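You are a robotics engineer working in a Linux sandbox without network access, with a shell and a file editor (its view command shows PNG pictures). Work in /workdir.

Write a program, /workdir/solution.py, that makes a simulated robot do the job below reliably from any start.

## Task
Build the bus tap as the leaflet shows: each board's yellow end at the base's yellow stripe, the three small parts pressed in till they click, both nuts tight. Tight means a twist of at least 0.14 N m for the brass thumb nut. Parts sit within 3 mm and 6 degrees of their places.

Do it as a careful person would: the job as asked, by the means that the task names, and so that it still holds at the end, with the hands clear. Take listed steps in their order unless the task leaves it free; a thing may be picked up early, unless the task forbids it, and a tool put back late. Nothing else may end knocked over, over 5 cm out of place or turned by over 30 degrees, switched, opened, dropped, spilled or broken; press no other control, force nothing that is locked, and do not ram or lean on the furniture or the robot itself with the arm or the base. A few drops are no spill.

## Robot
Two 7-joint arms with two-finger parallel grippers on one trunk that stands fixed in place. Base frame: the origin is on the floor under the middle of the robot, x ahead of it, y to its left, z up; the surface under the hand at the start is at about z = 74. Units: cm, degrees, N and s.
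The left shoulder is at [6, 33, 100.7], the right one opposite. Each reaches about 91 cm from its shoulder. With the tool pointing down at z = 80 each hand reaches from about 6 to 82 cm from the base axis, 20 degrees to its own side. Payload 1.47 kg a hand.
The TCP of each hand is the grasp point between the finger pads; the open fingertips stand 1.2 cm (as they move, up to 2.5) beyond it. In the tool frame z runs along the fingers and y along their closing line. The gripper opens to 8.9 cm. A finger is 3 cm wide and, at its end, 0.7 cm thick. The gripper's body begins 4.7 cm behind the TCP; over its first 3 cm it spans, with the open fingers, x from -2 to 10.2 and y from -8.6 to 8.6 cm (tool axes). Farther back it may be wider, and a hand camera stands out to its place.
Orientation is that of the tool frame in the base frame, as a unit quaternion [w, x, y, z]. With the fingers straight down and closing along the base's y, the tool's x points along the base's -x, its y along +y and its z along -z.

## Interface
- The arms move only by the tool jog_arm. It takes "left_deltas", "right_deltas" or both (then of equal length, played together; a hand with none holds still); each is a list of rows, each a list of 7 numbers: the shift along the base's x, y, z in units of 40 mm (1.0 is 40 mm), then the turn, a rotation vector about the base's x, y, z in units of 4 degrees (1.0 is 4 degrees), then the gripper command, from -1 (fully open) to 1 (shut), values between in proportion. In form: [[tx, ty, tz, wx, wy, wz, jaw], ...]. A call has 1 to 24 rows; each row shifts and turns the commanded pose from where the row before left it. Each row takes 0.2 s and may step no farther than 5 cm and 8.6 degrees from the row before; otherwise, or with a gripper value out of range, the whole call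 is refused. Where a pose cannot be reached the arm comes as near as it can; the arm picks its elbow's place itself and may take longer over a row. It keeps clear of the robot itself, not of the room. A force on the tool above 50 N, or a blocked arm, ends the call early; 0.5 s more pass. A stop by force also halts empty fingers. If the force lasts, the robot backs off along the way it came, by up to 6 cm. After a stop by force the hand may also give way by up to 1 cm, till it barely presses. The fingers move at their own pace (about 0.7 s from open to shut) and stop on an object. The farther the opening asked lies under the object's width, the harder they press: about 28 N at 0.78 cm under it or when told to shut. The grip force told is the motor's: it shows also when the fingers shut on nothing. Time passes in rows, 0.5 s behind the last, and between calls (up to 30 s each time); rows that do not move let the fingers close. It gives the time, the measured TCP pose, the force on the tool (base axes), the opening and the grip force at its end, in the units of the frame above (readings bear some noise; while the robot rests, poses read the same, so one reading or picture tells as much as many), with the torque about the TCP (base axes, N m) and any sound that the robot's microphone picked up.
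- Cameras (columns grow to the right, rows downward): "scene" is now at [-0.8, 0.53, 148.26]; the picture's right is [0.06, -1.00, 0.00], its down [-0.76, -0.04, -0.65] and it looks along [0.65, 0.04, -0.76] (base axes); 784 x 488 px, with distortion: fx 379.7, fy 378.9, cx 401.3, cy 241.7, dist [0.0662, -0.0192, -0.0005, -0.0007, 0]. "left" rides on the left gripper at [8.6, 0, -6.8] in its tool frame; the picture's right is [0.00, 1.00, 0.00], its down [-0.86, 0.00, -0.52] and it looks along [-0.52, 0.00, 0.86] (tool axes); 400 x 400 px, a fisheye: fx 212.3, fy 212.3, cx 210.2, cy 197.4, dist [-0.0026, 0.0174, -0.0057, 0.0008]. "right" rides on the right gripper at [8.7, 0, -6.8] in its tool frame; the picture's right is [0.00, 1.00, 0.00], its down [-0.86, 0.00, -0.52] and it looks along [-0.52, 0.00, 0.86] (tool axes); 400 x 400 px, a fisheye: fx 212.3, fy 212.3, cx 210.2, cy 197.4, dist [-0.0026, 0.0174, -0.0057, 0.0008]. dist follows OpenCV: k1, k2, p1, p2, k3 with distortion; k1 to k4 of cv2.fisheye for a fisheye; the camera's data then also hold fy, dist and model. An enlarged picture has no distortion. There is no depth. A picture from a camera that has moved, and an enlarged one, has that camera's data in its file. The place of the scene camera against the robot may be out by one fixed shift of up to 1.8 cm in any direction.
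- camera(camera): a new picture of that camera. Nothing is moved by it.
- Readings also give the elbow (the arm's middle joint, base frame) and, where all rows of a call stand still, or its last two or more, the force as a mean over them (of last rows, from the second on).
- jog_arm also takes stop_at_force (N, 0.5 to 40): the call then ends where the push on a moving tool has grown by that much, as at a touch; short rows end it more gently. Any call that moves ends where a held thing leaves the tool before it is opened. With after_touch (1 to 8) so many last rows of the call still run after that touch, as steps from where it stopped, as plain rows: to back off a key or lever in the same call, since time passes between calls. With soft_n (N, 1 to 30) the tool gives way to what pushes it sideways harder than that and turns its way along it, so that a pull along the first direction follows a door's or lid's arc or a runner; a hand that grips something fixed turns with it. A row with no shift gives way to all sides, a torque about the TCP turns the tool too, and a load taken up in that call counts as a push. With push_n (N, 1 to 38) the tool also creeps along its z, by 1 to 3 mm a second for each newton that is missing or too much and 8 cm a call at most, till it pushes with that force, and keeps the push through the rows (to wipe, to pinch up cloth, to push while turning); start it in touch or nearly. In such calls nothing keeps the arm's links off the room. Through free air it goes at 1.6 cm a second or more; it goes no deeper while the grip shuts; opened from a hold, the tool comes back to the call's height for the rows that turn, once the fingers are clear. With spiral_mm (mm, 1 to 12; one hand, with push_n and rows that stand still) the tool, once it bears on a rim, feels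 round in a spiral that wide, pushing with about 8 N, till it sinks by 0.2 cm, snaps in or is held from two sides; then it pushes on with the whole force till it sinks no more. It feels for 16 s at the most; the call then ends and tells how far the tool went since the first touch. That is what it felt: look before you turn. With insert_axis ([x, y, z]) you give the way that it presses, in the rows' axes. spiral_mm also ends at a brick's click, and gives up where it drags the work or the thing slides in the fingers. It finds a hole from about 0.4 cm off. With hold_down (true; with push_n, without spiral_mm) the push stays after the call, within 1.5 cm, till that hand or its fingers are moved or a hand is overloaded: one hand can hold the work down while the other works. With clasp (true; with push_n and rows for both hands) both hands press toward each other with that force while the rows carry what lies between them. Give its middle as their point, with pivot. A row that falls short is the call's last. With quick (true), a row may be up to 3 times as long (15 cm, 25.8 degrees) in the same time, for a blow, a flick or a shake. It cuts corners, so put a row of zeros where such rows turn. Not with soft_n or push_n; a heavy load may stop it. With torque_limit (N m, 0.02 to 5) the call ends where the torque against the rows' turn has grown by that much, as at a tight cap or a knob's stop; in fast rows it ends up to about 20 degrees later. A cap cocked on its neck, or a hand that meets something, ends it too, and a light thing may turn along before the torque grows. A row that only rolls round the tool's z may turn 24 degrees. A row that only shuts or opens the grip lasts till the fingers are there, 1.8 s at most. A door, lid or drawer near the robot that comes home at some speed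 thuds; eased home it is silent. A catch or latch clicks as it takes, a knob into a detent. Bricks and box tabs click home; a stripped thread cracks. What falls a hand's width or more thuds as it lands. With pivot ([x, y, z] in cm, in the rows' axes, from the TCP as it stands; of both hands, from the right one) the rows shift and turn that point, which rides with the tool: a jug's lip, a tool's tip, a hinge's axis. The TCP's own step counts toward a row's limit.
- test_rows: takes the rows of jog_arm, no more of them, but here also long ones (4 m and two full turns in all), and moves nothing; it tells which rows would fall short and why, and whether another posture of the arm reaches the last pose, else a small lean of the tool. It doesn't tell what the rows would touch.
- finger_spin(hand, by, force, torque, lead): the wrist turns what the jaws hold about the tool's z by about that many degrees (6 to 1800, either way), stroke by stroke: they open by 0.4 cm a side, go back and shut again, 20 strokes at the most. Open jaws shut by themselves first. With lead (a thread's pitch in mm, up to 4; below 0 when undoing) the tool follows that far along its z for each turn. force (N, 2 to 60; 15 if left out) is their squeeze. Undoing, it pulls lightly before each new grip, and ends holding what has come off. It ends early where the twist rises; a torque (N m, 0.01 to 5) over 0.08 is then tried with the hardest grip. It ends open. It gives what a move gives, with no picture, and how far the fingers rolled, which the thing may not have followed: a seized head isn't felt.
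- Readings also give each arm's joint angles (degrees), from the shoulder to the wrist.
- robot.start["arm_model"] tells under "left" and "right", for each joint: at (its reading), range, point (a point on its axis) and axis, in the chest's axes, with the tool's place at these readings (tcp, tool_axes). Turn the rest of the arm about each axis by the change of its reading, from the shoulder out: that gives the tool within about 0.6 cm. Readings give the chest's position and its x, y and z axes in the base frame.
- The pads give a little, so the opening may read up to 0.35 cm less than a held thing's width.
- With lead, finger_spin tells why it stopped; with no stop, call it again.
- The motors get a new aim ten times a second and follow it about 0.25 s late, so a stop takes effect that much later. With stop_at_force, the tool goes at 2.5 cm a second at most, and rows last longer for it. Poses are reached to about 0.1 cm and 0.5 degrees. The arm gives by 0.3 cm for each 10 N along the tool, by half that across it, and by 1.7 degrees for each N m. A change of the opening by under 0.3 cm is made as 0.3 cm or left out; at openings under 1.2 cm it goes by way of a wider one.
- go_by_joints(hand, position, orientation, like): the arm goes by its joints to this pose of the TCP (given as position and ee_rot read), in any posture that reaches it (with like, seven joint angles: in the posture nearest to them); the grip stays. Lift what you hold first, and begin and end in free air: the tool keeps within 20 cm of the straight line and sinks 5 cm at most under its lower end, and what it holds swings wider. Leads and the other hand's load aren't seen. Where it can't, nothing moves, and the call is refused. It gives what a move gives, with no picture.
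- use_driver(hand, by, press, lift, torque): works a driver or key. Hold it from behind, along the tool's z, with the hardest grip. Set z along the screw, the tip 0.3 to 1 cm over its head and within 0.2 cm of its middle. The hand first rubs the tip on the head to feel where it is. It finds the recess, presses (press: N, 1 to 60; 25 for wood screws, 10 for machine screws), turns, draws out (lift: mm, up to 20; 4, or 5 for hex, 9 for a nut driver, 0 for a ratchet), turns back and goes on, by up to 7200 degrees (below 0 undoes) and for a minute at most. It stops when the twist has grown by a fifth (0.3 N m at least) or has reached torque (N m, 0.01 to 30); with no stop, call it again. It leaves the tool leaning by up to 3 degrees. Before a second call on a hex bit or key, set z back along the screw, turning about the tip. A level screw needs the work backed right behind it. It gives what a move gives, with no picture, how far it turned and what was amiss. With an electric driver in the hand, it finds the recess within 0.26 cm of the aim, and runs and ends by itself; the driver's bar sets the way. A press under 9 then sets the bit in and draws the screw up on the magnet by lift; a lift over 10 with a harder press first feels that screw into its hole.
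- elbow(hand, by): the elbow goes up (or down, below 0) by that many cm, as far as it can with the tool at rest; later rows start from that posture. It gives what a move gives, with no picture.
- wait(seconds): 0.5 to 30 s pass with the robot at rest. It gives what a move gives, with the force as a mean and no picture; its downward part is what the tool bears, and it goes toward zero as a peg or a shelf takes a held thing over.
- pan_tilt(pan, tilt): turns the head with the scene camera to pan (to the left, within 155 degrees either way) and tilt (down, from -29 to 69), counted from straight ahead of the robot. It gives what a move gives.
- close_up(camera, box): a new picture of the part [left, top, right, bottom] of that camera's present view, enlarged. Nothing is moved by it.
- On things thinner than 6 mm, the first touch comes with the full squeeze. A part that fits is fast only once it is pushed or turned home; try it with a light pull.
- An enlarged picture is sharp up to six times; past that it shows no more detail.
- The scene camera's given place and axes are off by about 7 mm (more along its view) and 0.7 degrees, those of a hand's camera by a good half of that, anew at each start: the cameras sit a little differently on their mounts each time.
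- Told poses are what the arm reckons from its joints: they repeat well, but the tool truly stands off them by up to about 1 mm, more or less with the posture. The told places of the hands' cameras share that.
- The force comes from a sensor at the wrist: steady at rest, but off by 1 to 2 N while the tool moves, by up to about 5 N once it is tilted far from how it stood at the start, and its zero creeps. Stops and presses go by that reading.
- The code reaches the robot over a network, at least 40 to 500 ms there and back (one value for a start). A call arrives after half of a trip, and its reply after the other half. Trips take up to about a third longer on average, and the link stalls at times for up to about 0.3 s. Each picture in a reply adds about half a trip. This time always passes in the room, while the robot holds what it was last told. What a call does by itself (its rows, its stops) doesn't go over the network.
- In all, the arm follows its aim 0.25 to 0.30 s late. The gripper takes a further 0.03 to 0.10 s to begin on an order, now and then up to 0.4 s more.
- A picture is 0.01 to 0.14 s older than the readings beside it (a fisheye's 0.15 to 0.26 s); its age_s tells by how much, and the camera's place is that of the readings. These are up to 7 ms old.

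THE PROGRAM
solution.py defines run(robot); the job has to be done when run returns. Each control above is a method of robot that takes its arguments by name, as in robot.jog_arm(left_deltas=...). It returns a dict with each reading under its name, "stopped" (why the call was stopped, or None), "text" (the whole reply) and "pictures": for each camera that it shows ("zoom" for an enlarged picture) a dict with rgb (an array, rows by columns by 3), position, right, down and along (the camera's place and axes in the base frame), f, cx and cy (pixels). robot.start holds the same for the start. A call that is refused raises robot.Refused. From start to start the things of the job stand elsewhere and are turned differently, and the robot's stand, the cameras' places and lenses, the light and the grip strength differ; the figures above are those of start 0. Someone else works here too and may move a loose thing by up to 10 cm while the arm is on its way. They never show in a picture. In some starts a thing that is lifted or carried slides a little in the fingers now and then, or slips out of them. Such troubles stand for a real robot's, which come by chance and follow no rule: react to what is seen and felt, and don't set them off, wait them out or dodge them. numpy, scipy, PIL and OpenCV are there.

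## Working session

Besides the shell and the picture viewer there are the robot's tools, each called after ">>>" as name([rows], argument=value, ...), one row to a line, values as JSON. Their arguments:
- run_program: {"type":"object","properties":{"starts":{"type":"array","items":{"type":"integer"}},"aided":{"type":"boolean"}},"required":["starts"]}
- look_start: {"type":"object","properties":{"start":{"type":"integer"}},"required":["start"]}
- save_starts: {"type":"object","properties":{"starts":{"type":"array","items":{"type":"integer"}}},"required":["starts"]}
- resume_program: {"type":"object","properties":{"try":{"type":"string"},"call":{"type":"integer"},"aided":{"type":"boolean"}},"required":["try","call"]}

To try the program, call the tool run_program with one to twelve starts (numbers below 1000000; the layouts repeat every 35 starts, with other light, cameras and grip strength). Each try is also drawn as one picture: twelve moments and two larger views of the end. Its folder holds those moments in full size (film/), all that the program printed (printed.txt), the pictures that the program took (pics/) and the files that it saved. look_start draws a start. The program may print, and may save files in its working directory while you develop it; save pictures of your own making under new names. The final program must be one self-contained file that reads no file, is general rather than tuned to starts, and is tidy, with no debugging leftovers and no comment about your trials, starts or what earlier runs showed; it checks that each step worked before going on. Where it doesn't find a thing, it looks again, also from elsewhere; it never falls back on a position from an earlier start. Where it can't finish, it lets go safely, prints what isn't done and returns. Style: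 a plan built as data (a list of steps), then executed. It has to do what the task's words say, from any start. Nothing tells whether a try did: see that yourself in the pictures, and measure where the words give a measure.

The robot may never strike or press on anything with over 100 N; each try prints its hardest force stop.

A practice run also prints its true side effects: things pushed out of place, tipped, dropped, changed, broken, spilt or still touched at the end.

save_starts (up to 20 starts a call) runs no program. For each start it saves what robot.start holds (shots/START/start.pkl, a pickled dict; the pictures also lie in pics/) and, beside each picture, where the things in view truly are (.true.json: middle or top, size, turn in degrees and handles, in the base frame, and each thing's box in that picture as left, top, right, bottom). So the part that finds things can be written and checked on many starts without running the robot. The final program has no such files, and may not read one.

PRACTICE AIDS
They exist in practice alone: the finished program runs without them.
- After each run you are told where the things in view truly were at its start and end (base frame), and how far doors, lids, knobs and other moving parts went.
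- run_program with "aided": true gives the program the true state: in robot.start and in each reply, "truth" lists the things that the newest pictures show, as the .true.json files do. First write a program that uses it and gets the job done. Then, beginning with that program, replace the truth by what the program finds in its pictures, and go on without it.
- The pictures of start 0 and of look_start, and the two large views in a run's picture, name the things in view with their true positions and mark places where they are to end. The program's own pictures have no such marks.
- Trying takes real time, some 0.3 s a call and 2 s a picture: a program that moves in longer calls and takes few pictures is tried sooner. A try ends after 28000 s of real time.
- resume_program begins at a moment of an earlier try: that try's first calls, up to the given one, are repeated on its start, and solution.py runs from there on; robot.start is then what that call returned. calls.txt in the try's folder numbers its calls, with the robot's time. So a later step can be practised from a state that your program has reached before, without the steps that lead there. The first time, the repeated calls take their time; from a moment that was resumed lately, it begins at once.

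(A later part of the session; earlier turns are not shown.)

```bash
cd /workdir; ls runs | tail -15; wc -l src/*; cat src/d_vision.py
```

```text
038_start241
038_start242
038_start243
039_start316
039_start318
039_start319
039_start321
039_start322
039_start323
039_start324
039_start325
039_start326
039_start327
039_start328
039_start330
   93 src/a_geometry.py
  128 src/b_shape.py
  197 src/c_parts.py
  410 src/d_vision.py
  287 src/e_hand.py
  210 src/f_table.py
  162 src/g_grips.py
  525 src/h_job.py
 2012 total
# ---------------------------------------------------------------- vision

# hue, how far it may be off, least saturation
HUES = {"red": (1, 14, 0.45), "blue": (221, 12, 0.5), "purple": (272, 26, 0.33),
        "yellow": (44, 10, 0.47), "brass": (43, 12, 0.47), "brown": (29, 11, 0.47),
        "green": (134, 17, 0.3), "teal": (185, 13, 0.45)}
BINS = 8
PLAUSIBLE, CONVINCING = 0.5, 0.65         # the least merits of a part that is expected, and of one that is sought


def ramp(value, low, high):
    return np.clip((value - low) / (high - low), 0, 1)


def orthonormal(matrix):
    left, _, right = np.linalg.svd(matrix)
    return left @ right


def told_pose(picture):
    axes = np.column_stack([picture["right"], picture["down"], picture["along"]])
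    return frame(orthonormal(axes), picture["position"])


def whitened(rgb, white):
    """The picture without the colour cast that this white shows."""
    return np.clip(rgb * (np.mean(white) / np.asarray(white)), 0, 255).astype(np.uint8)


class View:
    """An undistorted picture, with the pose of its camera and what stood in its way."""

    def __init__(self, rgb, focal, centre, told, correction, screen=None, level=None):
        self.rgb, self.focal, self.centre = rgb, focal, np.asarray(centre, float)
        self.told, self.correction, self.screen = told, correction, screen
        self.size = np.array(rgb.shape[1::-1])
        self.smooth = cv2.GaussianBlur(rgb.astype(np.float32), (0, 0), 0.7)
        self.hsv = cv2.cvtColor(self.smooth / 255, cv2.COLOR_RGB2HSV)
        self.level = level or float(np.percentile(self.hsv[::4, ::4, 2], 70))
        self.tints = {}

    @property
    def pose(self):
        return self.told @ self.correction

    @property
    def eye(self):
        return self.pose[:3, 3]

    def project(self, points):
        local = apply(inverse(self.pose), points)
        return self.centre + self.focal * local[..., :2] / np.maximum(local[..., 2:], 0.1)

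    def on_level(self, pixels, z):
        """Where the rays through these pixels meet the height z."""
        flat = (np.asarray(pixels, float) - self.centre) / self.focal
        rays = np.concatenate([flat, np.ones_like(flat[..., :1])], -1) @ self.pose[:3, :3].T
        return self.eye + rays * (z - self.eye[2]) / np.minimum(rays[..., 2:], -0.05)

    def scale(self, point):
        """Pixels per cm at that point."""
        return self.focal / max(apply(inverse(self.pose), point)[2], 1.0)

    def inside(self, pixels, margin=0):
        return ((pixels >= margin) & (pixels <= self.size - 1 - margin)).all(-1)

    def patch(self, point, radius, scale):
        """The part round a point, resampled to that many pixels per cm."""
        factor, half = scale / self.scale(point), int(radius * scale)
        offset = half - factor * self.project(point)
        rgb = cv2.GaussianBlur(self.rgb, (0, 0), 0.4 / factor) if factor < 0.8 else self.rgb
        rgb = cv2.warpAffine(rgb, np.c_[factor * np.eye(2), offset], (2 * half + 1, 2 * half + 1),
                             borderMode=cv2.BORDER_REPLICATE)
        return View(rgb, self.focal * factor, self.centre * factor + offset, self.told,
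                    self.correction, self.screen, self.level)

    def past(self, shape):
        """The same view, knowing that this shape is in the way as well."""
        view = copy.copy(self)
        view.screen = shape if self.screen is None else self.screen + shape
        return view

    def tint(self, colour):
        """For each pixel, from 0 to 1, how well it has that colour."""
        if colour not in self.tints:
            hue, saturation, value = np.moveaxis(self.hsv, -1, 0)
            value = value / self.level
            if colour == "dark":
                match = ramp(value, 0.62, 0.42) * ramp(saturation * value, 0.3, 0.2)
            elif colour == "white":
                match = ramp(saturation, 0.27, 0.18) * ramp(value, 0.7, 0.95)
            elif colour == "gleam":
                match = np.maximum(self.tint("brass"), ramp(abs(hue - 57), 17, 12) * ramp(self.hsv[..., 2], 0.8, 0.88))
            elif colour == "grey":
                match = ramp(saturation, 0.27, 0.18) * ramp(value, 0.3, 0.45)
            else:
                middle, width, least = HUES[colour]
                match = (ramp(abs((hue - middle + 180) % 360 - 180), 1.3 * width, 0.7 * width)
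                         * ramp(saturation, least - 0.05, least + 0.05) * ramp(value, 0.08, 0.16))
            self.tints[colour] = match.astype(np.float32)
        return self.tints[colour]

    def clutter(self):
        """Which pixels show something else than the plain colours of the table and its mats."""
        light = np.log(self.smooth + 8)
        cells = np.clip(np.rint((light[..., ::2] - light[..., 1:2]) / 0.05).astype(int) + 30, 0, 60)
        cells = cells[..., 0] * 61 + cells[..., 1]
        shares = np.bincount(cells.ravel(), minlength=61 * 61).reshape(61, 61) / cells.size
        common = ndimage.maximum_filter(ndimage.gaussian_filter(shares, 0.8), 3) > 0.004
        plain = common.ravel()[cells] & (self.hsv[..., 1] > 0.2) & (self.hsv[..., 2] > 0.3 * self.level)
        return ndimage.binary_opening(~plain, np.ones((3, 3)))

    def silhouette(self, shape, pose, margin):
        """Which pixels a shape covers, grown (or shrunk) by the margin in cm."""
        mask = np.zeros(self.rgb.shape[:2], np.uint8)
        corners = apply(pose, shape.corners)
        outline = cv2.convexHull(np.rint(self.project(corners)).astype(np.int32))
        cv2.fillConvexPoly(mask, outline, 1)
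        cv2.polylines(mask, [outline], True, int(margin >= 0), max(1, int(2 * abs(margin) * self.scale(corners[0]))))
        return mask > 0

    def sample(self, image, pixels):
        pixels = np.atleast_2d(pixels).astype(np.float32)
        grid = pixels if pixels.ndim == 3 else pixels[None]
        values = cv2.remap(image, grid[..., 0], grid[..., 1], cv2.INTER_LINEAR,
                           borderMode=cv2.BORDER_REPLICATE)
        return values if pixels.ndim == 3 else values[0]

    def sees(self, points, pixels, margin=3):
        seen = self.inside(pixels, margin)
        if self.screen is not None and seen.any():
            seen[seen] = ~self.screen.hides(points[seen], self.eye, 0.06)
        return seen

    def outline(self, shape, pose):
        """A shape's visible edge points (its own frame), their pixels and the normals there."""
        points, tangents = shape.outline(apply(inverse(pose), self.eye))
        world = apply(pose, points)
        pixels = self.project(world)
        along = self.project(apply(pose, points + 0.01 * tangents)) - pixels
        seen = self.sees(world, pixels) & (np.linalg.norm(along, axis=1) > 0.002 * self.scale(pose[:3, 3]))
        return points[seen], pixels[seen], unit(along[seen, ::-1] * [1, -1])

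    def spots(self, shape, pose):
        """The pixels, colours and weights of a shape's visible spots; each colour weighs alike."""
        eye, points = apply(inverse(pose), self.eye), shape.spots[:, :3]
        facing = (unit(eye - points) * shape.spots[:, 3:]).sum(1)
        world = apply(pose, points)
        pixels = self.project(world)
        seen = (facing > 0.25) & ~shape.hides(points, eye, -0.04) & self.sees(world, pixels, 0)
        colours, weights = shape.colours[seen], facing[seen] ** 2
        for colour in set(colours):
            weights[colours == colour] /= max(weights[colours == colour].sum(), 2.0)
        return pixels[seen], colours, weights / max(weights.sum(), 1e-6)


class Match:
    """A shape's edge points, each paired with the nearest clear edge in a view."""

    def __init__(self, view, shape, pose, reach):
        self.view = view
        self.points, pixels, self.normals = view.outline(shape, pose)
        self.offsets = self.weights = np.zeros(len(pixels))
        if len(pixels):
            self.offsets, strength = self.nearest_edges(pixels, reach)
            self.weights = np.minimum(strength / 20, 1)
        self.found = pixels + self.offsets[:, None] * self.normals

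    def nearest_edges(self, pixels, reach):
        steps = np.arange(-int(reach) - 2, int(reach) + 2.1)
        lines = pixels[:, None] + steps[:, None] * self.normals[:, None]
        aside = 1.2 * (self.normals[:, ::-1] * [1, -1])[:, None]
        profile = sum(self.view.sample(self.view.smooth, lines + k * aside) for k in (-1, 0, 1)) / 3
        slope = np.linalg.norm(profile[:, 2:] - profile[:, :-2], axis=2) / 2
        before, here, after = slope[:, :-2], slope[:, 1:-1], slope[:, 2:]
        peaks = (here >= before) & (here > after) & (here > 3)
        merit = peaks * np.sqrt(here) * np.exp(-2 * (steps[2:-2] / reach) ** 2)
        best = np.arange(len(pixels)), merit.argmax(1)
        a, b, c = before[best], here[best], after[best]
        offsets = steps[2:-2][best[1]] + 0.5 * (a - c) / np.minimum(a - 2 * b + c, -1e-6)
        return np.where(peaks[best], offsets, reach), b * peaks[best]

    def misses(self, pose):
        """The pixel errors at a pose, and their slopes for nudges of the part and the camera."""
        view = self.view
        relative = inverse(view.pose) @ pose
        local = apply(relative, self.points)
        flat = local[:, :2] / local[:, 2:]
        errors = ((self.found - view.centre - view.focal * flat) * self.normals).sum(1)
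        pull = view.focal / local[:, 2:] * np.c_[self.normals, -(self.normals * flat).sum(1)]
        own = pull @ relative[:3, :3]
        return errors, np.c_[np.cross(self.points, own), own], -np.c_[np.cross(local, pull), pull]


def leeway(pose, place=(9, 9, 9), angle=(60, 60, 60), axes=np.eye(3)):
    """A belief in a pose, within so many cm along and degrees about the given axes."""
    change = np.kron(np.eye(2), axes.T @ pose[:3, :3])
    return pose, change.T @ np.diag(np.r_[np.radians(angle), place] ** -2.0) @ change


def fit(shape, pose, views, belief=None, reach=0.3):
    """Refine a pose, which is right to within the reach (cm), by the edges in the views."""
    expected, firmness = belief or leeway(pose, (1, 1, 1), (20, 20, 20))
    scales = [view.scale(pose[:3, 3]) for view in views]
    for share in (1, 0.7, 0.45, 0.3, 0.15, 0):
        reaches = [max(2.5, share * reach * scale) for scale in scales]
        matches = [Match(view, shape, pose, pixels) for view, pixels in zip(views, reaches)]
        for softness in (0.6, 0.4, 0.25):
            normal, push = firmness.copy(), -firmness @ as_step(inverse(expected) @ pose)
            for match, pixels in zip(matches, reaches):
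                errors, slopes, _ = match.misses(pose)
                weights = 0.5 * match.weights / (1 + (errors / (softness * pixels)) ** 2)
                normal += slopes.T @ (slopes * weights[:, None])
                push += slopes.T @ (errors * weights)
            pose = pose @ nudge(np.linalg.solve(normal, push))
    return pose


def support(shape, pose, views):
    """How well, from 0 to 1, the views bear out a shape's edges and its colours at a pose."""
    edges, colours = [], []
    for view in views:
        slack = max(1.2, shape.rough * view.scale(pose[:3, 3]))
        match = Match(view, shape, pose, 3 * slack)
        pixels, names, weights = view.spots(shape, pose)
        if len(match.points) < 12 or not len(pixels):
            return 0.0, 0.0
        edges.append(np.mean(ramp(match.weights, 0.1, 0.3) / (1 + (match.offsets / slack) ** 4)))
        colours.append(sum(view.sample(view.tint(name), pixels[names == name]) @ weights[names == name]
                           for name in set(names)))
    return float(np.mean(edges)), float(np.mean(colours))


def best_fit(shape, starts, views, place, angle, reaches=(0.25, 0.6)):
    """Of the fits from these starts, each within that leeway, the one that the views bear out best."""
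    poses = [fit(shape, start, views, leeway(start, place, angle), reach) for start in starts for reach in reaches]
    return max(poses, key=lambda pose: support(shape, pose, views)[0])


def edge_maps(view):
    """For each direction, how clear an edge that way lies at or beside each pixel."""
    dx, dy = (cv2.Sobel(view.smooth, cv2.CV_32F, *order) / 8 for order in ((1, 0), (0, 1)))
    xx, xy, yy = (dx * dx).sum(2), (dx * dy).sum(2), (dy * dy).sum(2)
    clear, angle = ramp(np.sqrt(xx + yy), 3, 18), 0.5 * np.arctan2(2 * xy, xx - yy)
    maps = [(clear * np.cos(angle - np.pi * k / BINS) ** 6).astype(np.float32) for k in range(BINS)]
    return [0.5 * (image + cv2.dilate(image, np.ones((3, 3), np.uint8))) for image in maps]


def slide(view, shape, poses, spread):
    """Slide each pose level, by up to the spread, to where it matches best; returns scores and poses."""
    places, size = np.array(poses)[:, :3, 3], np.linalg.norm(shape.corners, axis=1).max()
    scale, centre = np.clip(24 / size, 5.5, 16), places.mean(0)
    patch = view.patch(centre, 1.25 * (size + np.linalg.norm(places - centre, axis=1).max()) + spread + 1, scale)
    reach, names = int(np.ceil(spread * scale)), sorted(set(shape.colours))
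    maps = np.pad(np.stack(edge_maps(patch) + [patch.tint(name) for name in names]),
                  ((0, 0), (reach, reach), (reach, reach)))
    windows = np.lib.stride_tricks.sliding_window_view(maps, (2 * reach + 1,) * 2, (1, 2))
    results = []
    for pose in poses:
        _, pixels, normals = patch.outline(shape, pose)
        dots, colours, weights = patch.spots(shape, pose)
        if len(pixels) < 12 or not len(dots):
            results.append((0.0, pose))
            continue
        stride = 1 + len(pixels) // 120
        pixels, normals = pixels[::stride], normals[::stride]
        bins = np.rint(np.arctan2(normals[:, 1], normals[:, 0]) * BINS / np.pi).astype(int) % BINS
        layers = np.r_[bins, BINS + np.searchsorted(names, colours)]
        columns, rows = np.rint(np.clip(np.vstack([pixels, dots]), 0, patch.size - 1)).astype(int).T
        weights = np.r_[np.full(len(bins), 0.6 / len(bins)), 0.4 * weights].astype(np.float32)
        score = np.tensordot(weights, windows[layers, rows, columns], 1)
        offset = np.array(np.unravel_index(score.argmax(), score.shape)[::-1]) - reach
        moved = pose.copy()
        moved[:3, 3] = patch.on_level(patch.project(pose[:3, 3]) + offset, pose[2, 3])
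        results.append((float(score.max()), moved))
    return results


def search(shape, poses, views, spread):
    """Slide the poses in every view and put them where the views agree; the best come first."""
    results = []
    for pose, slid in zip(poses, zip(*(slide(view, shape, poses, spread) for view in views))):
        scores, places = [score for score, _ in slid], [moved[:3, 3] for _, moved in slid]
        rays = [unit(place - view.eye) for place, view in zip(places, views)]
        across = [np.eye(3) - np.outer(ray, ray) for ray in rays] + [0.01 * np.outer(Z, Z)]
        place = np.linalg.solve(sum(across), sum(a @ p for a, p in zip(across, [*places, pose[:3, 3]])))
        miss = sum(np.linalg.norm(a @ (p - place)) for a, p in zip(across, places))
        results.append((np.mean(scores) - 0.1 * miss, frame(pose[:3, :3], place)))
    return sorted(results, key=lambda result: -result[0])


def lettering(kind, pose, views):
    """How much better a module's top reads the right way round than the wrong way."""
    rows = np.array([[letter == "#" for letter in row] for row in LETTERING[kind.colour].split()], float)
    rows = np.pad(rows, ((2, 2), (0, 0)))
    down, across = (np.indices(rows.shape) - (np.array(rows.shape)[:, None, None] - 1) / 2) * 0.08
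    points = apply(pose, np.dstack([across, -down, np.ones_like(down)]))
    lead = 0.0
    for view in views:
        if unit(view.eye - pose[:3, 3]) @ pose[:3, 2] > 0.3:
            seen = view.sample(view.smooth, view.project(points)).min(2)
            ways = [np.corrcoef(seen.ravel() + 1e-6 * across.ravel(), way.ravel())[0, 1]
                    for way in (rows, rows[::-1, ::-1])]
            lead += ways[0] - ways[1]
    return lead


def merit(kind, pose, views):
    """How convincing, up to about 1, it is that the kind lies at the pose."""
    scores = []
    for view in views:
        seen = fit(kind.shape, pose, [view], leeway(pose, (0.05,) * 3, (0.2,) * 3), 0.12) if len(views) > 1 else pose
        edges, colours = support(kind.shape, seen, [view])
        reading = lettering(kind, seen, [view]) if kind.colour in LETTERING else 0
        scores.append(0.7 * edges + 0.3 * colours + 0.2 * reading)
    return float(np.mean(scores))


def refit(kind, pose, views, table, reach=0.2):
    """Refine the pose of a loose part; if it lies about level on the table, it is taken to."""
    pose, up = kind.tidied(fit(kind.shape, pose, views, leeway(pose, (1, 1, 0.5), (10, 10, 20)), reach))
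    upward = apply(frame(pose[:3, :3]), up)
    if angle_between(upward, Z) < 1 + 12 / kind.size and kind.holds:
        level = turned_in_place(swing(upward, Z), pose)
        if abs(level[2, 3] - table - kind.height(up)) < 0.4:
            level[2, 3] = table + kind.height(up)
        pose = fit(kind.shape, pose, views, leeway(level, (1, 1, 0.1), (0.5, 0.5, 20)), 0.1)
    return pose


def coverage(shape, poses, view):
    """For each of some rival poses, how much of what stands out from the table it accounts for."""
    masks, clutter = np.array([view.silhouette(shape, pose, 0) for pose in poses]), view.clutter()
    return ((masks & clutter).sum((1, 2)) - 0.5 * (masks & ~clutter).sum((1, 2))) / max(masks.any(0).sum(), 1)


def recognise(kind, views, place, table, spread):
    """The merit and the pose of the kind's best match near a place, however it rests or leans."""
    resting = [shift(*place[:2]) @ pose for pose in kind.resting(table, 10)]
    guesses = []
    for _, pose in search(kind.shape, resting, views, spread):
        if len(guesses) < 4 and all(gap(pose, other)[1] > 25 for other in guesses):
            guesses.append(pose)
    tilts = [turn([*axis, 0], tilt) for tilt in (10, 20, 30) for axis in ring(0, 0, 1, 8)]
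    for pose in guesses[:3]:
        leaning = [turned_in_place(tilt, pose) for tilt in tilts]
        guesses.append(search(kind.shape, leaning, views, 0.6 + 0.1 * kind.size)[0][1])
    poses = [refit(kind, pose, views, table, 0.2 + 0.03 * kind.size) for pose in guesses]
    sunk = [table - apply(pose, kind.shape.corners)[:, 2].min() for pose in poses]
    merits = [merit(kind, pose, views) for pose in poses] - 0.4 * ramp(np.array(sunk), 0.4, 1.4)
    best = np.argmax(merits + 0.4 * np.mean([coverage(kind.shape, poses, view) for view in views], 0))
    return merits[best], poses[best]


def by_collar(pose, views):
    """A nut's pose, turned over if the collar shows at the other end of its head."""
    over = pose @ shift(z=0.3) @ turn(X, 180)
    return over if support(collar_shape(), over, views)[0] > 0.4 else pose


def camera_correction(sightings, height=None):
    """From where one thing seems to lie in each view: the camera's mounting error, and the true pose."""
    first = sightings[0][1]

    def errors(values):
        correction, pose = nudge(values[:6]), first @ nudge(values[6:])
        steps = [as_step(inverse(pose) @ view.told @ correction @ inverse(view.pose) @ seen)
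                 for view, seen in sightings]
        return np.r_[(steps / np.repeat([0.004, 0.05], 3)).ravel(), values[:3] / 0.012, values[3:6] / [0.4, 0.4, 0.7],
                     0 if height is None else (pose[2, 3] - height) / 0.01]

    values = optimize.least_squares(errors, np.zeros(12), loss="soft_l1", x_scale="jac").x
    return nudge(values[:6]), first @ nudge(values[6:])


def reconciled(kind, sightings):
    """The sightings that convince, each fitted anew from where the others put the thing."""
    kept = []
    for index, (view, seen) in enumerate(sightings):
        correction, pose = camera_correction(sightings[:index] + sightings[index + 1:])
        expected = view.pose @ inverse(view.told @ correction) @ pose
        seen = best_fit(kind.shape, [seen, expected], [view], (2, 2, 2), (5, 5, 10))
        if merit(kind, seen, [view]) > CONVINCING:
            kept.append((view, seen))
    return kept


def held_pose(kind, view, tool, expected, pivot):
    """The pose of a part between the pads, where it may have slid down or turned; None if it isn't there.

    One view shows well in which direction it lies but not how far off, so that follows from the grip.
    """
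    def fitted(drop, angle):
        start = shift(z=-drop) @ turned_in_place(turn(tool[:3, 1], angle), expected, pivot)
        belief = leeway(start, (0.2, 0.05, 0.2), (0.3, 4 if angle else 0.4, 0.7), tool[:3, :3])
        pose = fit(kind.shape, start, [view], belief, 0.2)
        likely = (0.1 if drop else 0.2) if not angle else (0 if gap(pose, expected)[1] > 4 else -1)
        return support(kind.shape, pose, [view])[0] + likely - 0.2 * gap(pose, start)[0], pose

    score, seen = max(itertools.starmap(fitted, itertools.product((-0.3, 0, 0.3, 0.6), (-16, -8, 0, 8, 16))),
                      key=lambda result: result[0])
    if kind.round:
        seen = turned_in_place(swing(expected[:3, 2], seen[:3, 2]), frame(expected[:3, :3], seen[:3, 3]))
    towards = turned_in_place(frame(seen[:3, :3] @ expected[:3, :3].T), expected, pivot)[:3, 3] - view.eye
    ray = unit(seen[:3, 3] - view.eye)
    slid = 2 * max(0, np.linalg.norm(np.cross(towards, ray)) - 0.1)
    weighted = ray / [0.06 ** 2, 0.06 ** 2, 0.06 ** 2 + slid ** 2]
    return frame(seen[:3, :3], view.eye + ray * (weighted @ towards) / (weighted @ ray)) if score > 0.5 else None
```

```bash
cd /workdir; cat src/h_job.py
```

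```text
# ---------------------------------------------------------------- finding things

TABLE = 74.0
CALIBRATION_VIEWS = ((30, -25, 0), (110, 28, 0), (200, 0, 22), (290, 10, -22))      # yaw, pitch, roll
SWEEP = list(itertools.product((72, 48), (-4, -28, 22, 44)))                        # where the hands look again


class Bench:
    """The robot at its table: it looks about, and keeps what is known of the table and the assembly."""

    def __init__(self, robot):
        self.hands = [Hand(robot, side) for side in ("left", "right")]
        self.head = Head(robot)
        self.table, self.base, self.fitted = TABLE, None, []
        self.overview = self.space = None
        self.shunned = []             # tool poses that led to trouble
        self.mirages = []             # kinds and places that a hand's look did not bear out

    def assembly(self, without=None):
        """The base with what is fitted to it, in its own frame."""
        parts = [(BASE, np.eye(4)), *self.fitted]
        return sum((kind.shape.moved(pose) for kind, pose in parts if kind is not without), Shape())

    def work(self):
        return Kind("base", self.assembly(), "yellow")

    def map_space(self, kind=None, pose=None):
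        """Map what is in the hands' way, leaving out the part that is to be taken."""
        self.overview.correction = self.head.correction
        work = None if self.base is None else self.assembly().moved(self.base)
        wanted = self.overview.silhouette(kind.shape, pose, 0.6) if kind else None
        self.space = Space(self.overview, self.table, self.shunned, work, wanted)

    def park(self, hand):
        if self.space and hand.away and not self.space.travel(hand, hand.home):
            hand.go(self.space.lifted(hand, hand.pose))
        hand.go_home()

    def make_way(self, but=None):
        for hand in self.hands:
            if hand is not but and hand.away:
                self.park(hand)

    def move(self, hand, goal):
        """Bring a hand to or over the goal, with the other one out of its way."""
        self.make_way(but=hand)
        if not self.space.travel(hand, goal):
            self.park(hand)
            if not self.space.travel(hand, goal):
                self.shunned.append(goal)
                raise Trouble(f"the {hand.side} hand finds no way to where it should go")

    def survey(self):
        for hand in self.hands:
            self.park(hand)
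        self.overview = self.head.look(WORK_AREA, self.table)
        self.map_space()

    def view_of(self, point, radius, slant, hands=None, unlike=None):
        """A hand looks at a point; returns the hand and the view, which are None if no hand gets there."""
        best = self.space.viewpoint(hands or self.hands, point, max(20, 2.4 * radius), slant, unlike)
        if not best:
            return None, None
        _, hand, pose = best
        self.move(hand, pose)
        return hand, hand.look(point, radius)

    def past_work(self, view, without=None):
        """The view, knowing that the assembly is in the way."""
        return view if self.base is None else view.past(self.assembly(without).moved(self.base))

    def buried(self, pose):
        """Whether a part at this pose would lie inside the assembly."""
        return self.base is not None and self.assembly().moved(self.base).tops(pose[None, :2, 3])[0] > pose[2, 3] + 0.1

    def inspect(self, kind, rough, spread=1.5):
        """Measure the kind near a rough pose from two sides; returns its pose, or None if it isn't there."""
        radius = 0.55 * kind.size + spread + 0.8
        foot = apply(rough, kind.shape.corners)[:, 2].min()
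        level = foot if foot > self.table + 0.7 else self.table
        hand, first = self.view_of(rough[:3, 3], radius, 12)
        if not hand:
            return None
        score, pose = recognise(kind, [self.past_work(first)], rough[:3, 3], level, spread)
        if score < PLAUSIBLE:
            return None
        hand, second = self.view_of(pose[:3, 3], radius - spread / 2, 35, [hand], first)
        if not hand:
            return None
        views = [self.past_work(first), self.past_work(second)]
        score, pose = recognise(kind, views, pose[:3, 3], level, 1.2)
        if score < CONVINCING or self.buried(pose):
            return None
        return by_collar(pose, views) if kind is NUT else pose

    def seen_from_head(self, kind):
        """Where the overview may show the kind: first the places that a closer look bears out."""
        barred = leaflets(self.overview, self.table) | self.overview.silhouette(self.assembly(), self.base, -0.3)
        doubtful = []
        for rough in candidates(kind, self.overview, self.table, barred)[:14]:
            self.make_way()
            close = self.head.look(ring(*rough[:2, 3], 11, 4), rough[2, 3])
            score, pose = recognise(kind, [close], rough[:3, 3], self.table, 1.2)
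            if (abs(apply(inverse(self.base), pose[:3, 3])[:2]) < [7.5, 4.5]).all():
                continue
            if score > CONVINCING and not any(other is kind and np.linalg.norm(place - pose[:3, 3]) < 3
                                              for other, place in self.mirages):
                yield pose
            else:
                doubtful.append((score, pose))
        yield from (pose for _, pose in sorted(doubtful, key=lambda result: -result[0])[:4])

    def seen_from_hand(self, kind, point, radius, levels):
        """Where a hand's look round a point shows the kind resting at one of the levels."""
        hand, view = self.view_of(np.array(point), radius, 12)
        if not hand:
            return []
        view, barred = self.past_work(view), view.silhouette(yellow_ends(), self.base, 0.2) & (kind is NUT)
        for other, pose in self.fitted:
            if other is kind:
                barred |= view.silhouette(kind.shape, self.base @ pose, 0.1)
        results = [recognise(kind, [view], rough[:3, 3], level, 1.0) for level in levels
                   for rough in candidates(kind, view, level, barred)[:4]
                   if under(self.space.fixed, rough[:3, 3]) < self.table + BATTERY_HEIGHT + 1
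                   and (level == self.table or np.linalg.norm(rough[:2, 3] - point[:2]) < radius)]
        return [pose for score, pose in sorted(results, key=lambda result: -result[0])
                if score > CONVINCING and not self.buried(pose)][:2]

    def loose_parts(self, kind, dropped):
        """The poses of the loose parts of a kind, one by one; one that was dropped may lie on the assembly.

        Those that the fingers have missed again and again come last.
        """
        def measured(roughs, learn=False):
            for rough in roughs:
                pose = self.inspect(kind, rough)
                if pose is None:
                    self.mirages.append((kind, rough[:3, 3]))
                    continue
                if learn:
                    self.head.learn(self.overview, rough[:3, 3], pose[:3, 3])
                if sum(gap(tool, pose)[0] < 4 for tool in self.shunned) < 4:
                    yield pose
                else:
                    awkward.append(pose)

        awkward = []
        if dropped:
            deck = max([0] + [pose[2, 3] + BOARD for other, pose in self.fitted if other in BOARDS])
            levels = self.base[2, 3] + np.unique([0, deck, deck + 1.2, deck + SPACER, SHORT_POST])
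            yield from measured(self.seen_from_hand(kind, apply(self.base, deck * Z), 11, levels))
        yield from measured(self.seen_from_head(kind), learn=True)
        for x, y in SWEEP:
            yield from measured(self.seen_from_hand(kind, (x, y, self.table), 16, [self.table]))
        yield from awkward

    def find_base(self):
        """Find the base, and learn from it how the cameras sit and how high the table is."""
        self.survey()
        for rough in candidates(BASE, self.overview, self.table, leaflets(self.overview, self.table))[:2]:
            near, far = sorted(self.hands, key=lambda hand: -hand.sign * rough[1, 3])
            first = self.sight_base(near, rough)
            second = self.sight_base(far, camera_correction(first)[1]) if len(first) >= 3 else []
            if len(second) >= 3:
                height = np.mean([camera_correction(sightings)[1][2, 3] for sightings in (first, second)])
                far.correction, _ = camera_correction(second, height)
                near.correction, self.base = camera_correction(first, height)
                self.table = height - PLATE - 0.1
                self.head.learn(self.overview, rough[:3, 3], self.base[:3, 3])
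                return
        raise Trouble("the base was not found")

    def sight_base(self, hand, pose):
        """Look at the base from several sides; returns the views, each with the pose that it shows."""
        sightings = []
        for yaw, pitch, roll in CALIBRATION_VIEWS:
            middle = apply(pose, [0, 0, 2])
            attitudes = [turn(Z, hand.sign * (yaw + more)) @ DOWN @ turn(Y, share * pitch) @ turn(X, share * roll)
                         for share in (1, -1, 0) for more in (0, -30, 30)]
            best = cheapest([(rank / 3, hand.facing(middle, 25, attitude)) for rank, attitude in enumerate(attitudes)],
                            lambda tool: self.space.effort(hand, self.space.lifted(hand, tool), hand.width))
            if not best:
                continue
            self.move(hand, best[1])
            view = hand.look(middle, 10 if sightings else 12)
            guesses = [shift(z=rise) @ pose @ turn(Z, angle) for rise in (-1.2, 0, 1.2) for angle in range(-12, 13, 3)]
            starts = [start for _, start in search(BASE.shape, guesses, [view], 2.5 if sightings else 4)[:3]]
            seen = best_fit(BASE.shape, starts, [view], (2, 2, 2), (5, 5, 10))
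            sightings.append((view, seen))
            pose = seen if merit(BASE, seen, [view]) > CONVINCING else pose
        return reconciled(BASE, sightings) if len(sightings) >= 3 else []

    def check_base(self):
        """Make sure from the overview that the base is where it was, else measure it anew."""
        work = self.work()
        guesses = [self.base @ turn(Z, angle) for angle in (0, -6, 6)]
        score, seen = search(work.shape, guesses, [self.overview], 2.0)[0]
        if score > 0.5 and gap(seen, self.base)[0] < 0.8 and gap(seen, self.base)[1] < 3:
            return
        former, self.base = self.base, None
        try:
            for rough in candidates(work, self.overview, self.table, leaflets(self.overview, self.table))[:3]:
                self.base = self.inspect(work, rough)
                if self.base is not None:
                    return self.map_space()
            raise Trouble("the base was not found")
        finally:
            self.base = former if self.base is None else self.base

    def track(self, view, board=None, far=False):
        """Measure the base anew, and the board that takes a plug; returns the frame in which places count."""
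        views, starts = [self.past_work(view, without=BASE)], [self.base]
        if far:
            guesses = [self.base @ turn(Z, angle) for angle in np.arange(-6, 7, 1.5)]
            starts += [start for _, start in search(BASE.shape, guesses, views, 1.2)[:3]]
        base = best_fit(BASE.shape, starts, views, (0.5, 0.5, 0.003) if far else (0.02, 0.02, 0.003),
                        (0.02, 0.02, 3 if far else 0.1), (0.2, 0.5) if far else (0.15,))
        if far and merit(BASE, base, views) < CONVINCING and not (
                self.fitted and merit(self.work(), base, [view]) > PLAUSIBLE):
            raise Trouble("the base is no longer where it was")
        self.base = base
        if board is None:
            return base
        nominal = next(pose for kind, pose in self.fitted if kind is board)
        views = [self.past_work(view, without=board)]
        seen = best_fit(board.shape, [base @ nominal], views, (0.03, 0.03, 0.003), (0.02, 0.02, 0.5), (0.2,))
        return seen @ inverse(nominal)


# ---------------------------------------------------------------- the job

SLIDE_FORCE, SNAP_FORCE, NUT_TORQUE = 7, 24, 0.2
CLICKED, SEATED, ON_THREAD = 0.12, 0.25, 0.7        # how high over its seat the tool may stand, by touch
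ATTEMPTS = 10


@dataclass
class Step:
    """An action on a part, the part's place on the base, and the board that it plugs into."""
    action: object
    kind: Kind
    place: tuple
    board: Kind = None
    begun: bool = False              # whether a hand has had the part


class Builder(Bench):
    """Fetches and fits the parts."""

    @property
    def down(self):
        return -self.base[:3, 2]

    def approach(self, hand, tool, opening):
        """Bring the open fingers in line with a grip, a little short of it."""
        before = tool @ shift(z=-5)
        hand.open(opening)
        self.move(hand, before)
        if hand.feel(before, step=1.0):
            self.shunned.append(tool)
            raise Trouble(f"the {hand.side} hand met something on its way down")

    def pick(self, transfer, kind):
        """Take the part, after a last look at it."""
        hand, grip, start = transfer.hand, transfer.grip, transfer.start
        self.approach(hand, start @ grip.pose, grip.opening)
        view = hand.look(start[:3, 3], 0.55 * kind.size + 1.2)
        pose = best_fit(kind.shape, [start], [view], (0.2, 0.2, 0.003), (0.1, 0.1, 2), (0.25,))
        if merit(kind, pose, [view]) < PLAUSIBLE:
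            self.shunned.append(start @ grip.pose)
            raise Trouble(f"the {kind.name} is no longer where it was")
        tool = (frame(start[:3, :3], pose[:3, 3]) if kind.round else pose) @ grip.pose
        hand.go(tool @ shift(z=-2.5))
        if hand.feel(tool):
            hand.go(hand.pose @ shift(z=-0.1))
        else:
            hand.settle(tool, 0.06)
        if gap(hand.pose, tool)[0] < 0.4:
            hand.shut()
        if abs(hand.width - grip.width) > 0.35:
            self.shunned += [tool, tool @ turn(Z, 180)]
            hand.open(grip.opening)
            hand.go(hand.pose @ shift(z=-3))
            raise Trouble(f"the fingers did not get hold of the {kind.name}")
        offset = apply(inverse(hand.pose), tool[:3, 3]) * [1, 0, 1]
        hand.load = Load(kind, shift(*offset) @ inverse(grip.pose), grip.width)
        hand.jog(way(hand.pose, shift(z=2.5) @ hand.pose, step=0.7))

    def release(self, hand):
        """Open the fingers a little, and draw them back along the tool."""
        if hand.opening == 0:
            hand.open(hand.width + 0.8)
        hand.jog(way(hand.pose, hand.pose @ shift(z=-3.5), step=0.8), 1)

    def put_down(self, hand, end):
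        """Set the held part down so that it rests at the end pose."""
        tool = end @ inverse(hand.load.pose)
        self.move(hand, tool)
        if not hand.feel(shift(z=0.7) @ tool):
            hand.feel(shift(z=-0.3) @ tool, force=3, step=0.1)
        self.release(hand)

    def free_hands(self):
        """Put down what a hand still holds, where there is room."""
        for hand in self.hands:
            if hand.load:
                self.put_down(hand, Planner(self.space, [hand], hand.load.kind).refuge(hand))
            elif hand.opening == 0:
                self.release(hand)

    def fetch(self, step):
        """Get the part into a hand with the grip that fits it; returns the hand and the part's seat."""
        kind = step.kind
        goals = ways_round(kind, self.base @ shift(*step.place), Z)
        for pose in self.loose_parts(kind, dropped=step.begun):
            for moves in range(5):
                self.map_space(kind, pose)
                transfer = Planner(self.space, self.hands, kind).plan(pose, goals, moves > 0)
                if not transfer:
                    break
                self.pick(transfer, kind)
                step.begun = True
                if transfer.final:
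                    return transfer.hand, inverse(self.base) @ transfer.end
                self.put_down(transfer.hand, transfer.end)
                pose = self.inspect(kind, transfer.end)
                if pose is None:
                    raise Trouble(f"the {kind.name} did not come to rest as it should")
        raise Trouble(f"no {kind.name} was found where a hand can take it")

    def straddle(self, step, rise):
        """Put open fingers round a part that sits so high over its seat; returns hand, grip and seated tool pose."""
        hand, grip, tool = Planner(self.space, self.hands, step.kind).in_place(self.base @ shift(*step.place))
        on_base = inverse(self.base) @ tool
        self.approach(hand, tool, grip.opening)
        self.track(hand.look(apply(self.base, 3 * Z), 10), far=True)
        seated = self.base @ on_base
        hand.go(seated @ shift(z=-2.5))
        if hand.feel(seated @ shift(z=-rise)):
            self.shunned.append(tool)
            hand.go(hand.pose @ shift(z=-3))
            raise Trouble(f"the fingers met something beside the {step.kind.name}")
        return hand, grip, seated

    def line_up(self, hand, step, seat, lift):
        """Hold the part just over its seat, by what the hand's camera shows; returns the seated tool pose."""
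        load = hand.load

        def over(work, height):
            return work @ shift(z=height) @ seat @ inverse(load.pose)

        def past_load(view):
            return view.past(load.kind.shape.moved(hand.pose @ load.pose))

        self.move(hand, over(self.base, max(lift, TALL_POST - seat[2, 3]) + 2.5))
        work = self.track(past_load(hand.look(apply(self.base, 3 * Z), 9.5)), far=True)
        for _ in range(4):
            if hand.feel(over(work, lift)):
                hand.go(shift(z=0.5) @ hand.pose)
            view = hand.look(apply(hand.pose, load.pose[:3, 3]), 0.5 * load.kind.size + 3.5)
            hand.measure_load(view)
            work = self.track(past_load(view), step.board)
            distance, angle = gap(hand.pose, over(work, lift))
            if distance < 0.25 and angle < 2:
                hand.settle(over(work, lift))
                return over(work, 0)
        raise Trouble(f"the {load.kind.name} can't be lined up over its place")

    def short_of(self, hand, seated):
        """How far the tool stands over its seated pose."""
        return (seated[:3, 3] - hand.pose[:3, 3]) @ self.down

    def slide_down(self, hand, seated, within):
        """Lower a part down the posts; returns whether it came that near to its seat."""
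        for again in (False, True):
            before = np.inf
            if again:
                hand.seek(SLIDE_FORCE + 2, self.down)
            while within - 0.2 < self.short_of(hand, seated) < before - 0.15:
                before = self.short_of(hand, seated)
                hand.press(SLIDE_FORCE, self.down)
            if self.short_of(hand, seated) < within:
                return True
        return False

    def click_in(self, hand, seated):
        """Press a plug into its socket, feeling round for it if need be; returns whether it went home."""
        for enter in (hand.press, hand.seek):
            enter(SLIDE_FORCE + 2, self.down)
            if hand.press(SNAP_FORCE, self.down) or self.short_of(hand, seated) < CLICKED:
                return True
        return False

    def seating(self, step, within, hands=None):
        """How high over its place a part sits, if it is seen within that height from one of two sides; else None."""
        kind, view = step.kind, None
        for _ in range(2):
            hand, view = self.view_of(apply(self.base, step.place), 10, 38, hands, view)
            if not hand:
                raise Trouble("no hand can get a view of the assembly")
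            past_part = view.past(kind.shape.moved(self.base @ shift(*step.place)))
            seat = self.track(past_part, step.board, far=True) @ shift(*step.place)
            view = self.past_work(hand.look(seat[:3, 3], 0.55 * kind.size + 2), without=NUT)
            starts = [seat @ shift(z=rise) for rise in (0, 0.3, 0.6, 0.9)]
            pose = best_fit(kind.shape, starts, [view], (0.03, 0.03, 0.3), (2, 2, 2), (0.25,))
            error = inverse(seat) @ pose
            if (merit(kind, pose, [view]) > 0.55 and np.linalg.norm(error[:2, 3]) < 0.25
                    and angle_between(error[:3, 2], Z) < 5 and -0.6 < error[2, 3] < within):
                return max(error[2, 3], 0)
        return None

    def insert(self, step, lift, drive):
        """Fetch a part, line it up at that height and drive it home; returns the hand, which still holds it."""
        hand, seat = self.fetch(step)
        for _ in range(3):
            seated = self.line_up(hand, step, seat, lift)
            if drive(hand, seated):
                return hand
            rise = max(0.3, lift - self.short_of(hand, seated))
            hand.jog(way(hand.pose, shift(*-rise * self.down) @ hand.pose, step=0.4), 1)
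        self.shunned.append(seated)
        raise Trouble(f"the {step.kind.name} does not go into its place")

    def regrip(self, step):
        """Grip a part that sits near its seat; returns the hand, or None if the part isn't there."""
        rise = self.seating(step, 1.0)
        if rise is None:
            return None
        hand, grip, _ = self.straddle(step, rise)
        hand.shut()
        if hand.width > grip.width - 0.35:
            return hand
        self.release(hand)
        return None

    def install(self, step, lift, drive, force, within=0.3):
        """Fit a part, let go and check it; one that an earlier attempt has left near its seat is pressed home."""
        hand = self.regrip(step) if step.begun else None
        if hand:
            hand.press(force, self.down)
            within += 0.15
        else:
            hand = self.insert(step, lift, drive)
        if step.kind is NUT:
            hand.spin(720, 15, 0.07)
        else:
            hand.press(2, self.down, 5)
        self.release(hand)
        if self.seating(step, within, [hand]) is None:
            raise Trouble(f"the {step.kind.name} is not seated")
        self.fitted.append((step.kind, shift(*step.place)))

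    def stack(self, step):
        """Thread a board, a spacer or a nut onto the posts."""
        lift = TALL_POST + 0.4 + step.kind.height(Z) - step.place[2]
        within = ON_THREAD if step.kind is NUT else SEATED
        self.install(step, lift, functools.partial(self.slide_down, within=within), SLIDE_FORCE, 1.2 * within)

    def plug_in(self, step):
        self.install(step, 1.1, self.click_in, SNAP_FORCE)

    def tighten(self, step):
        """Run a nut down its post, then turn it with a fresh, deep grip till the full twist is felt twice."""
        hand, _, seated = self.straddle(step, 0.35)
        stopped = any(hand.spin(1080, 15, 0.07) for _ in range(4))
        if stopped:
            hand.feel(shift(*self.short_of(hand, seated) * self.down) @ hand.pose, step=0.1)
        tight = stopped and 2 in itertools.accumulate(hand.spin(45, 60, NUT_TORQUE) for _ in range(4))
        self.release(hand)
        if not tight or self.seating(step, 0.45, [hand]) is None:
            raise Trouble("the nut is not tight")

    def carry_out(self, step):
        self.free_hands()
        self.survey()
        self.check_base()
        step.action(self, step)

    def finish(self):
        self.free_hands()
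        for hand in self.hands:
            self.park(hand)


def plan():
    """The leaflet's steps."""
    low, middle, top = STANDOFF + np.arange(3) * (BOARD + SPACER)        # the undersides of the three boards
    plug, spacer, nut = SOCKET_TOP + 0.3, BOARD + SPACER / 2, BOARD + 0.7
    return [
        Step(Builder.stack, BLACK, (0, 0, low)),
        Step(Builder.plug_in, BLUE, (-MODULE_X, 0, low + plug), BLACK),
        Step(Builder.plug_in, RED, (MODULE_X, 0, low + plug), BLACK),
        Step(Builder.stack, BAR, (-POST_X, 0, low + spacer)),
        Step(Builder.stack, BAR, (POST_X, 0, low + spacer)),
        Step(Builder.stack, GREEN, (0, 0, middle)),
        Step(Builder.plug_in, PURPLE, (PURPLE_X, 0, middle + plug), GREEN),
        Step(Builder.stack, BAR, (-POST_X, 0, middle + spacer)),
        Step(Builder.stack, BAR, (POST_X, 0, middle + spacer)),
        Step(Builder.stack, BROWN, (0, 0, top)),
        Step(Builder.stack, NUT, (POST_X, POST_Y, top + nut)),
        Step(Builder.stack, NUT, (-POST_X, -POST_Y, top + nut)),
        Step(Builder.tighten, NUT, (POST_X, POST_Y, top + nut)),
        Step(Builder.tighten, NUT, (-POST_X, -POST_Y, top + nut)),
    ]


def persevere(action, *arguments):
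    """Try an action till it works; returns whether it did."""
    for _ in range(ATTEMPTS):
        try:
            action(*arguments)
            return True
        except Exception as trouble:
            print(f"Trouble: {trouble}.")
    return False


def run(robot):
    builder, steps = Builder(robot), plan()
    if persevere(builder.find_base):
        while steps and persevere(builder.carry_out, steps[0]):
            steps.pop(0)
    persevere(builder.finish)
    missing = ", ".join(f"{step.action.__name__.replace('_', ' ')} ({step.kind.name})" for step in steps)
    print(f"Not done: {missing}." if steps else "The bus tap is built.")
```

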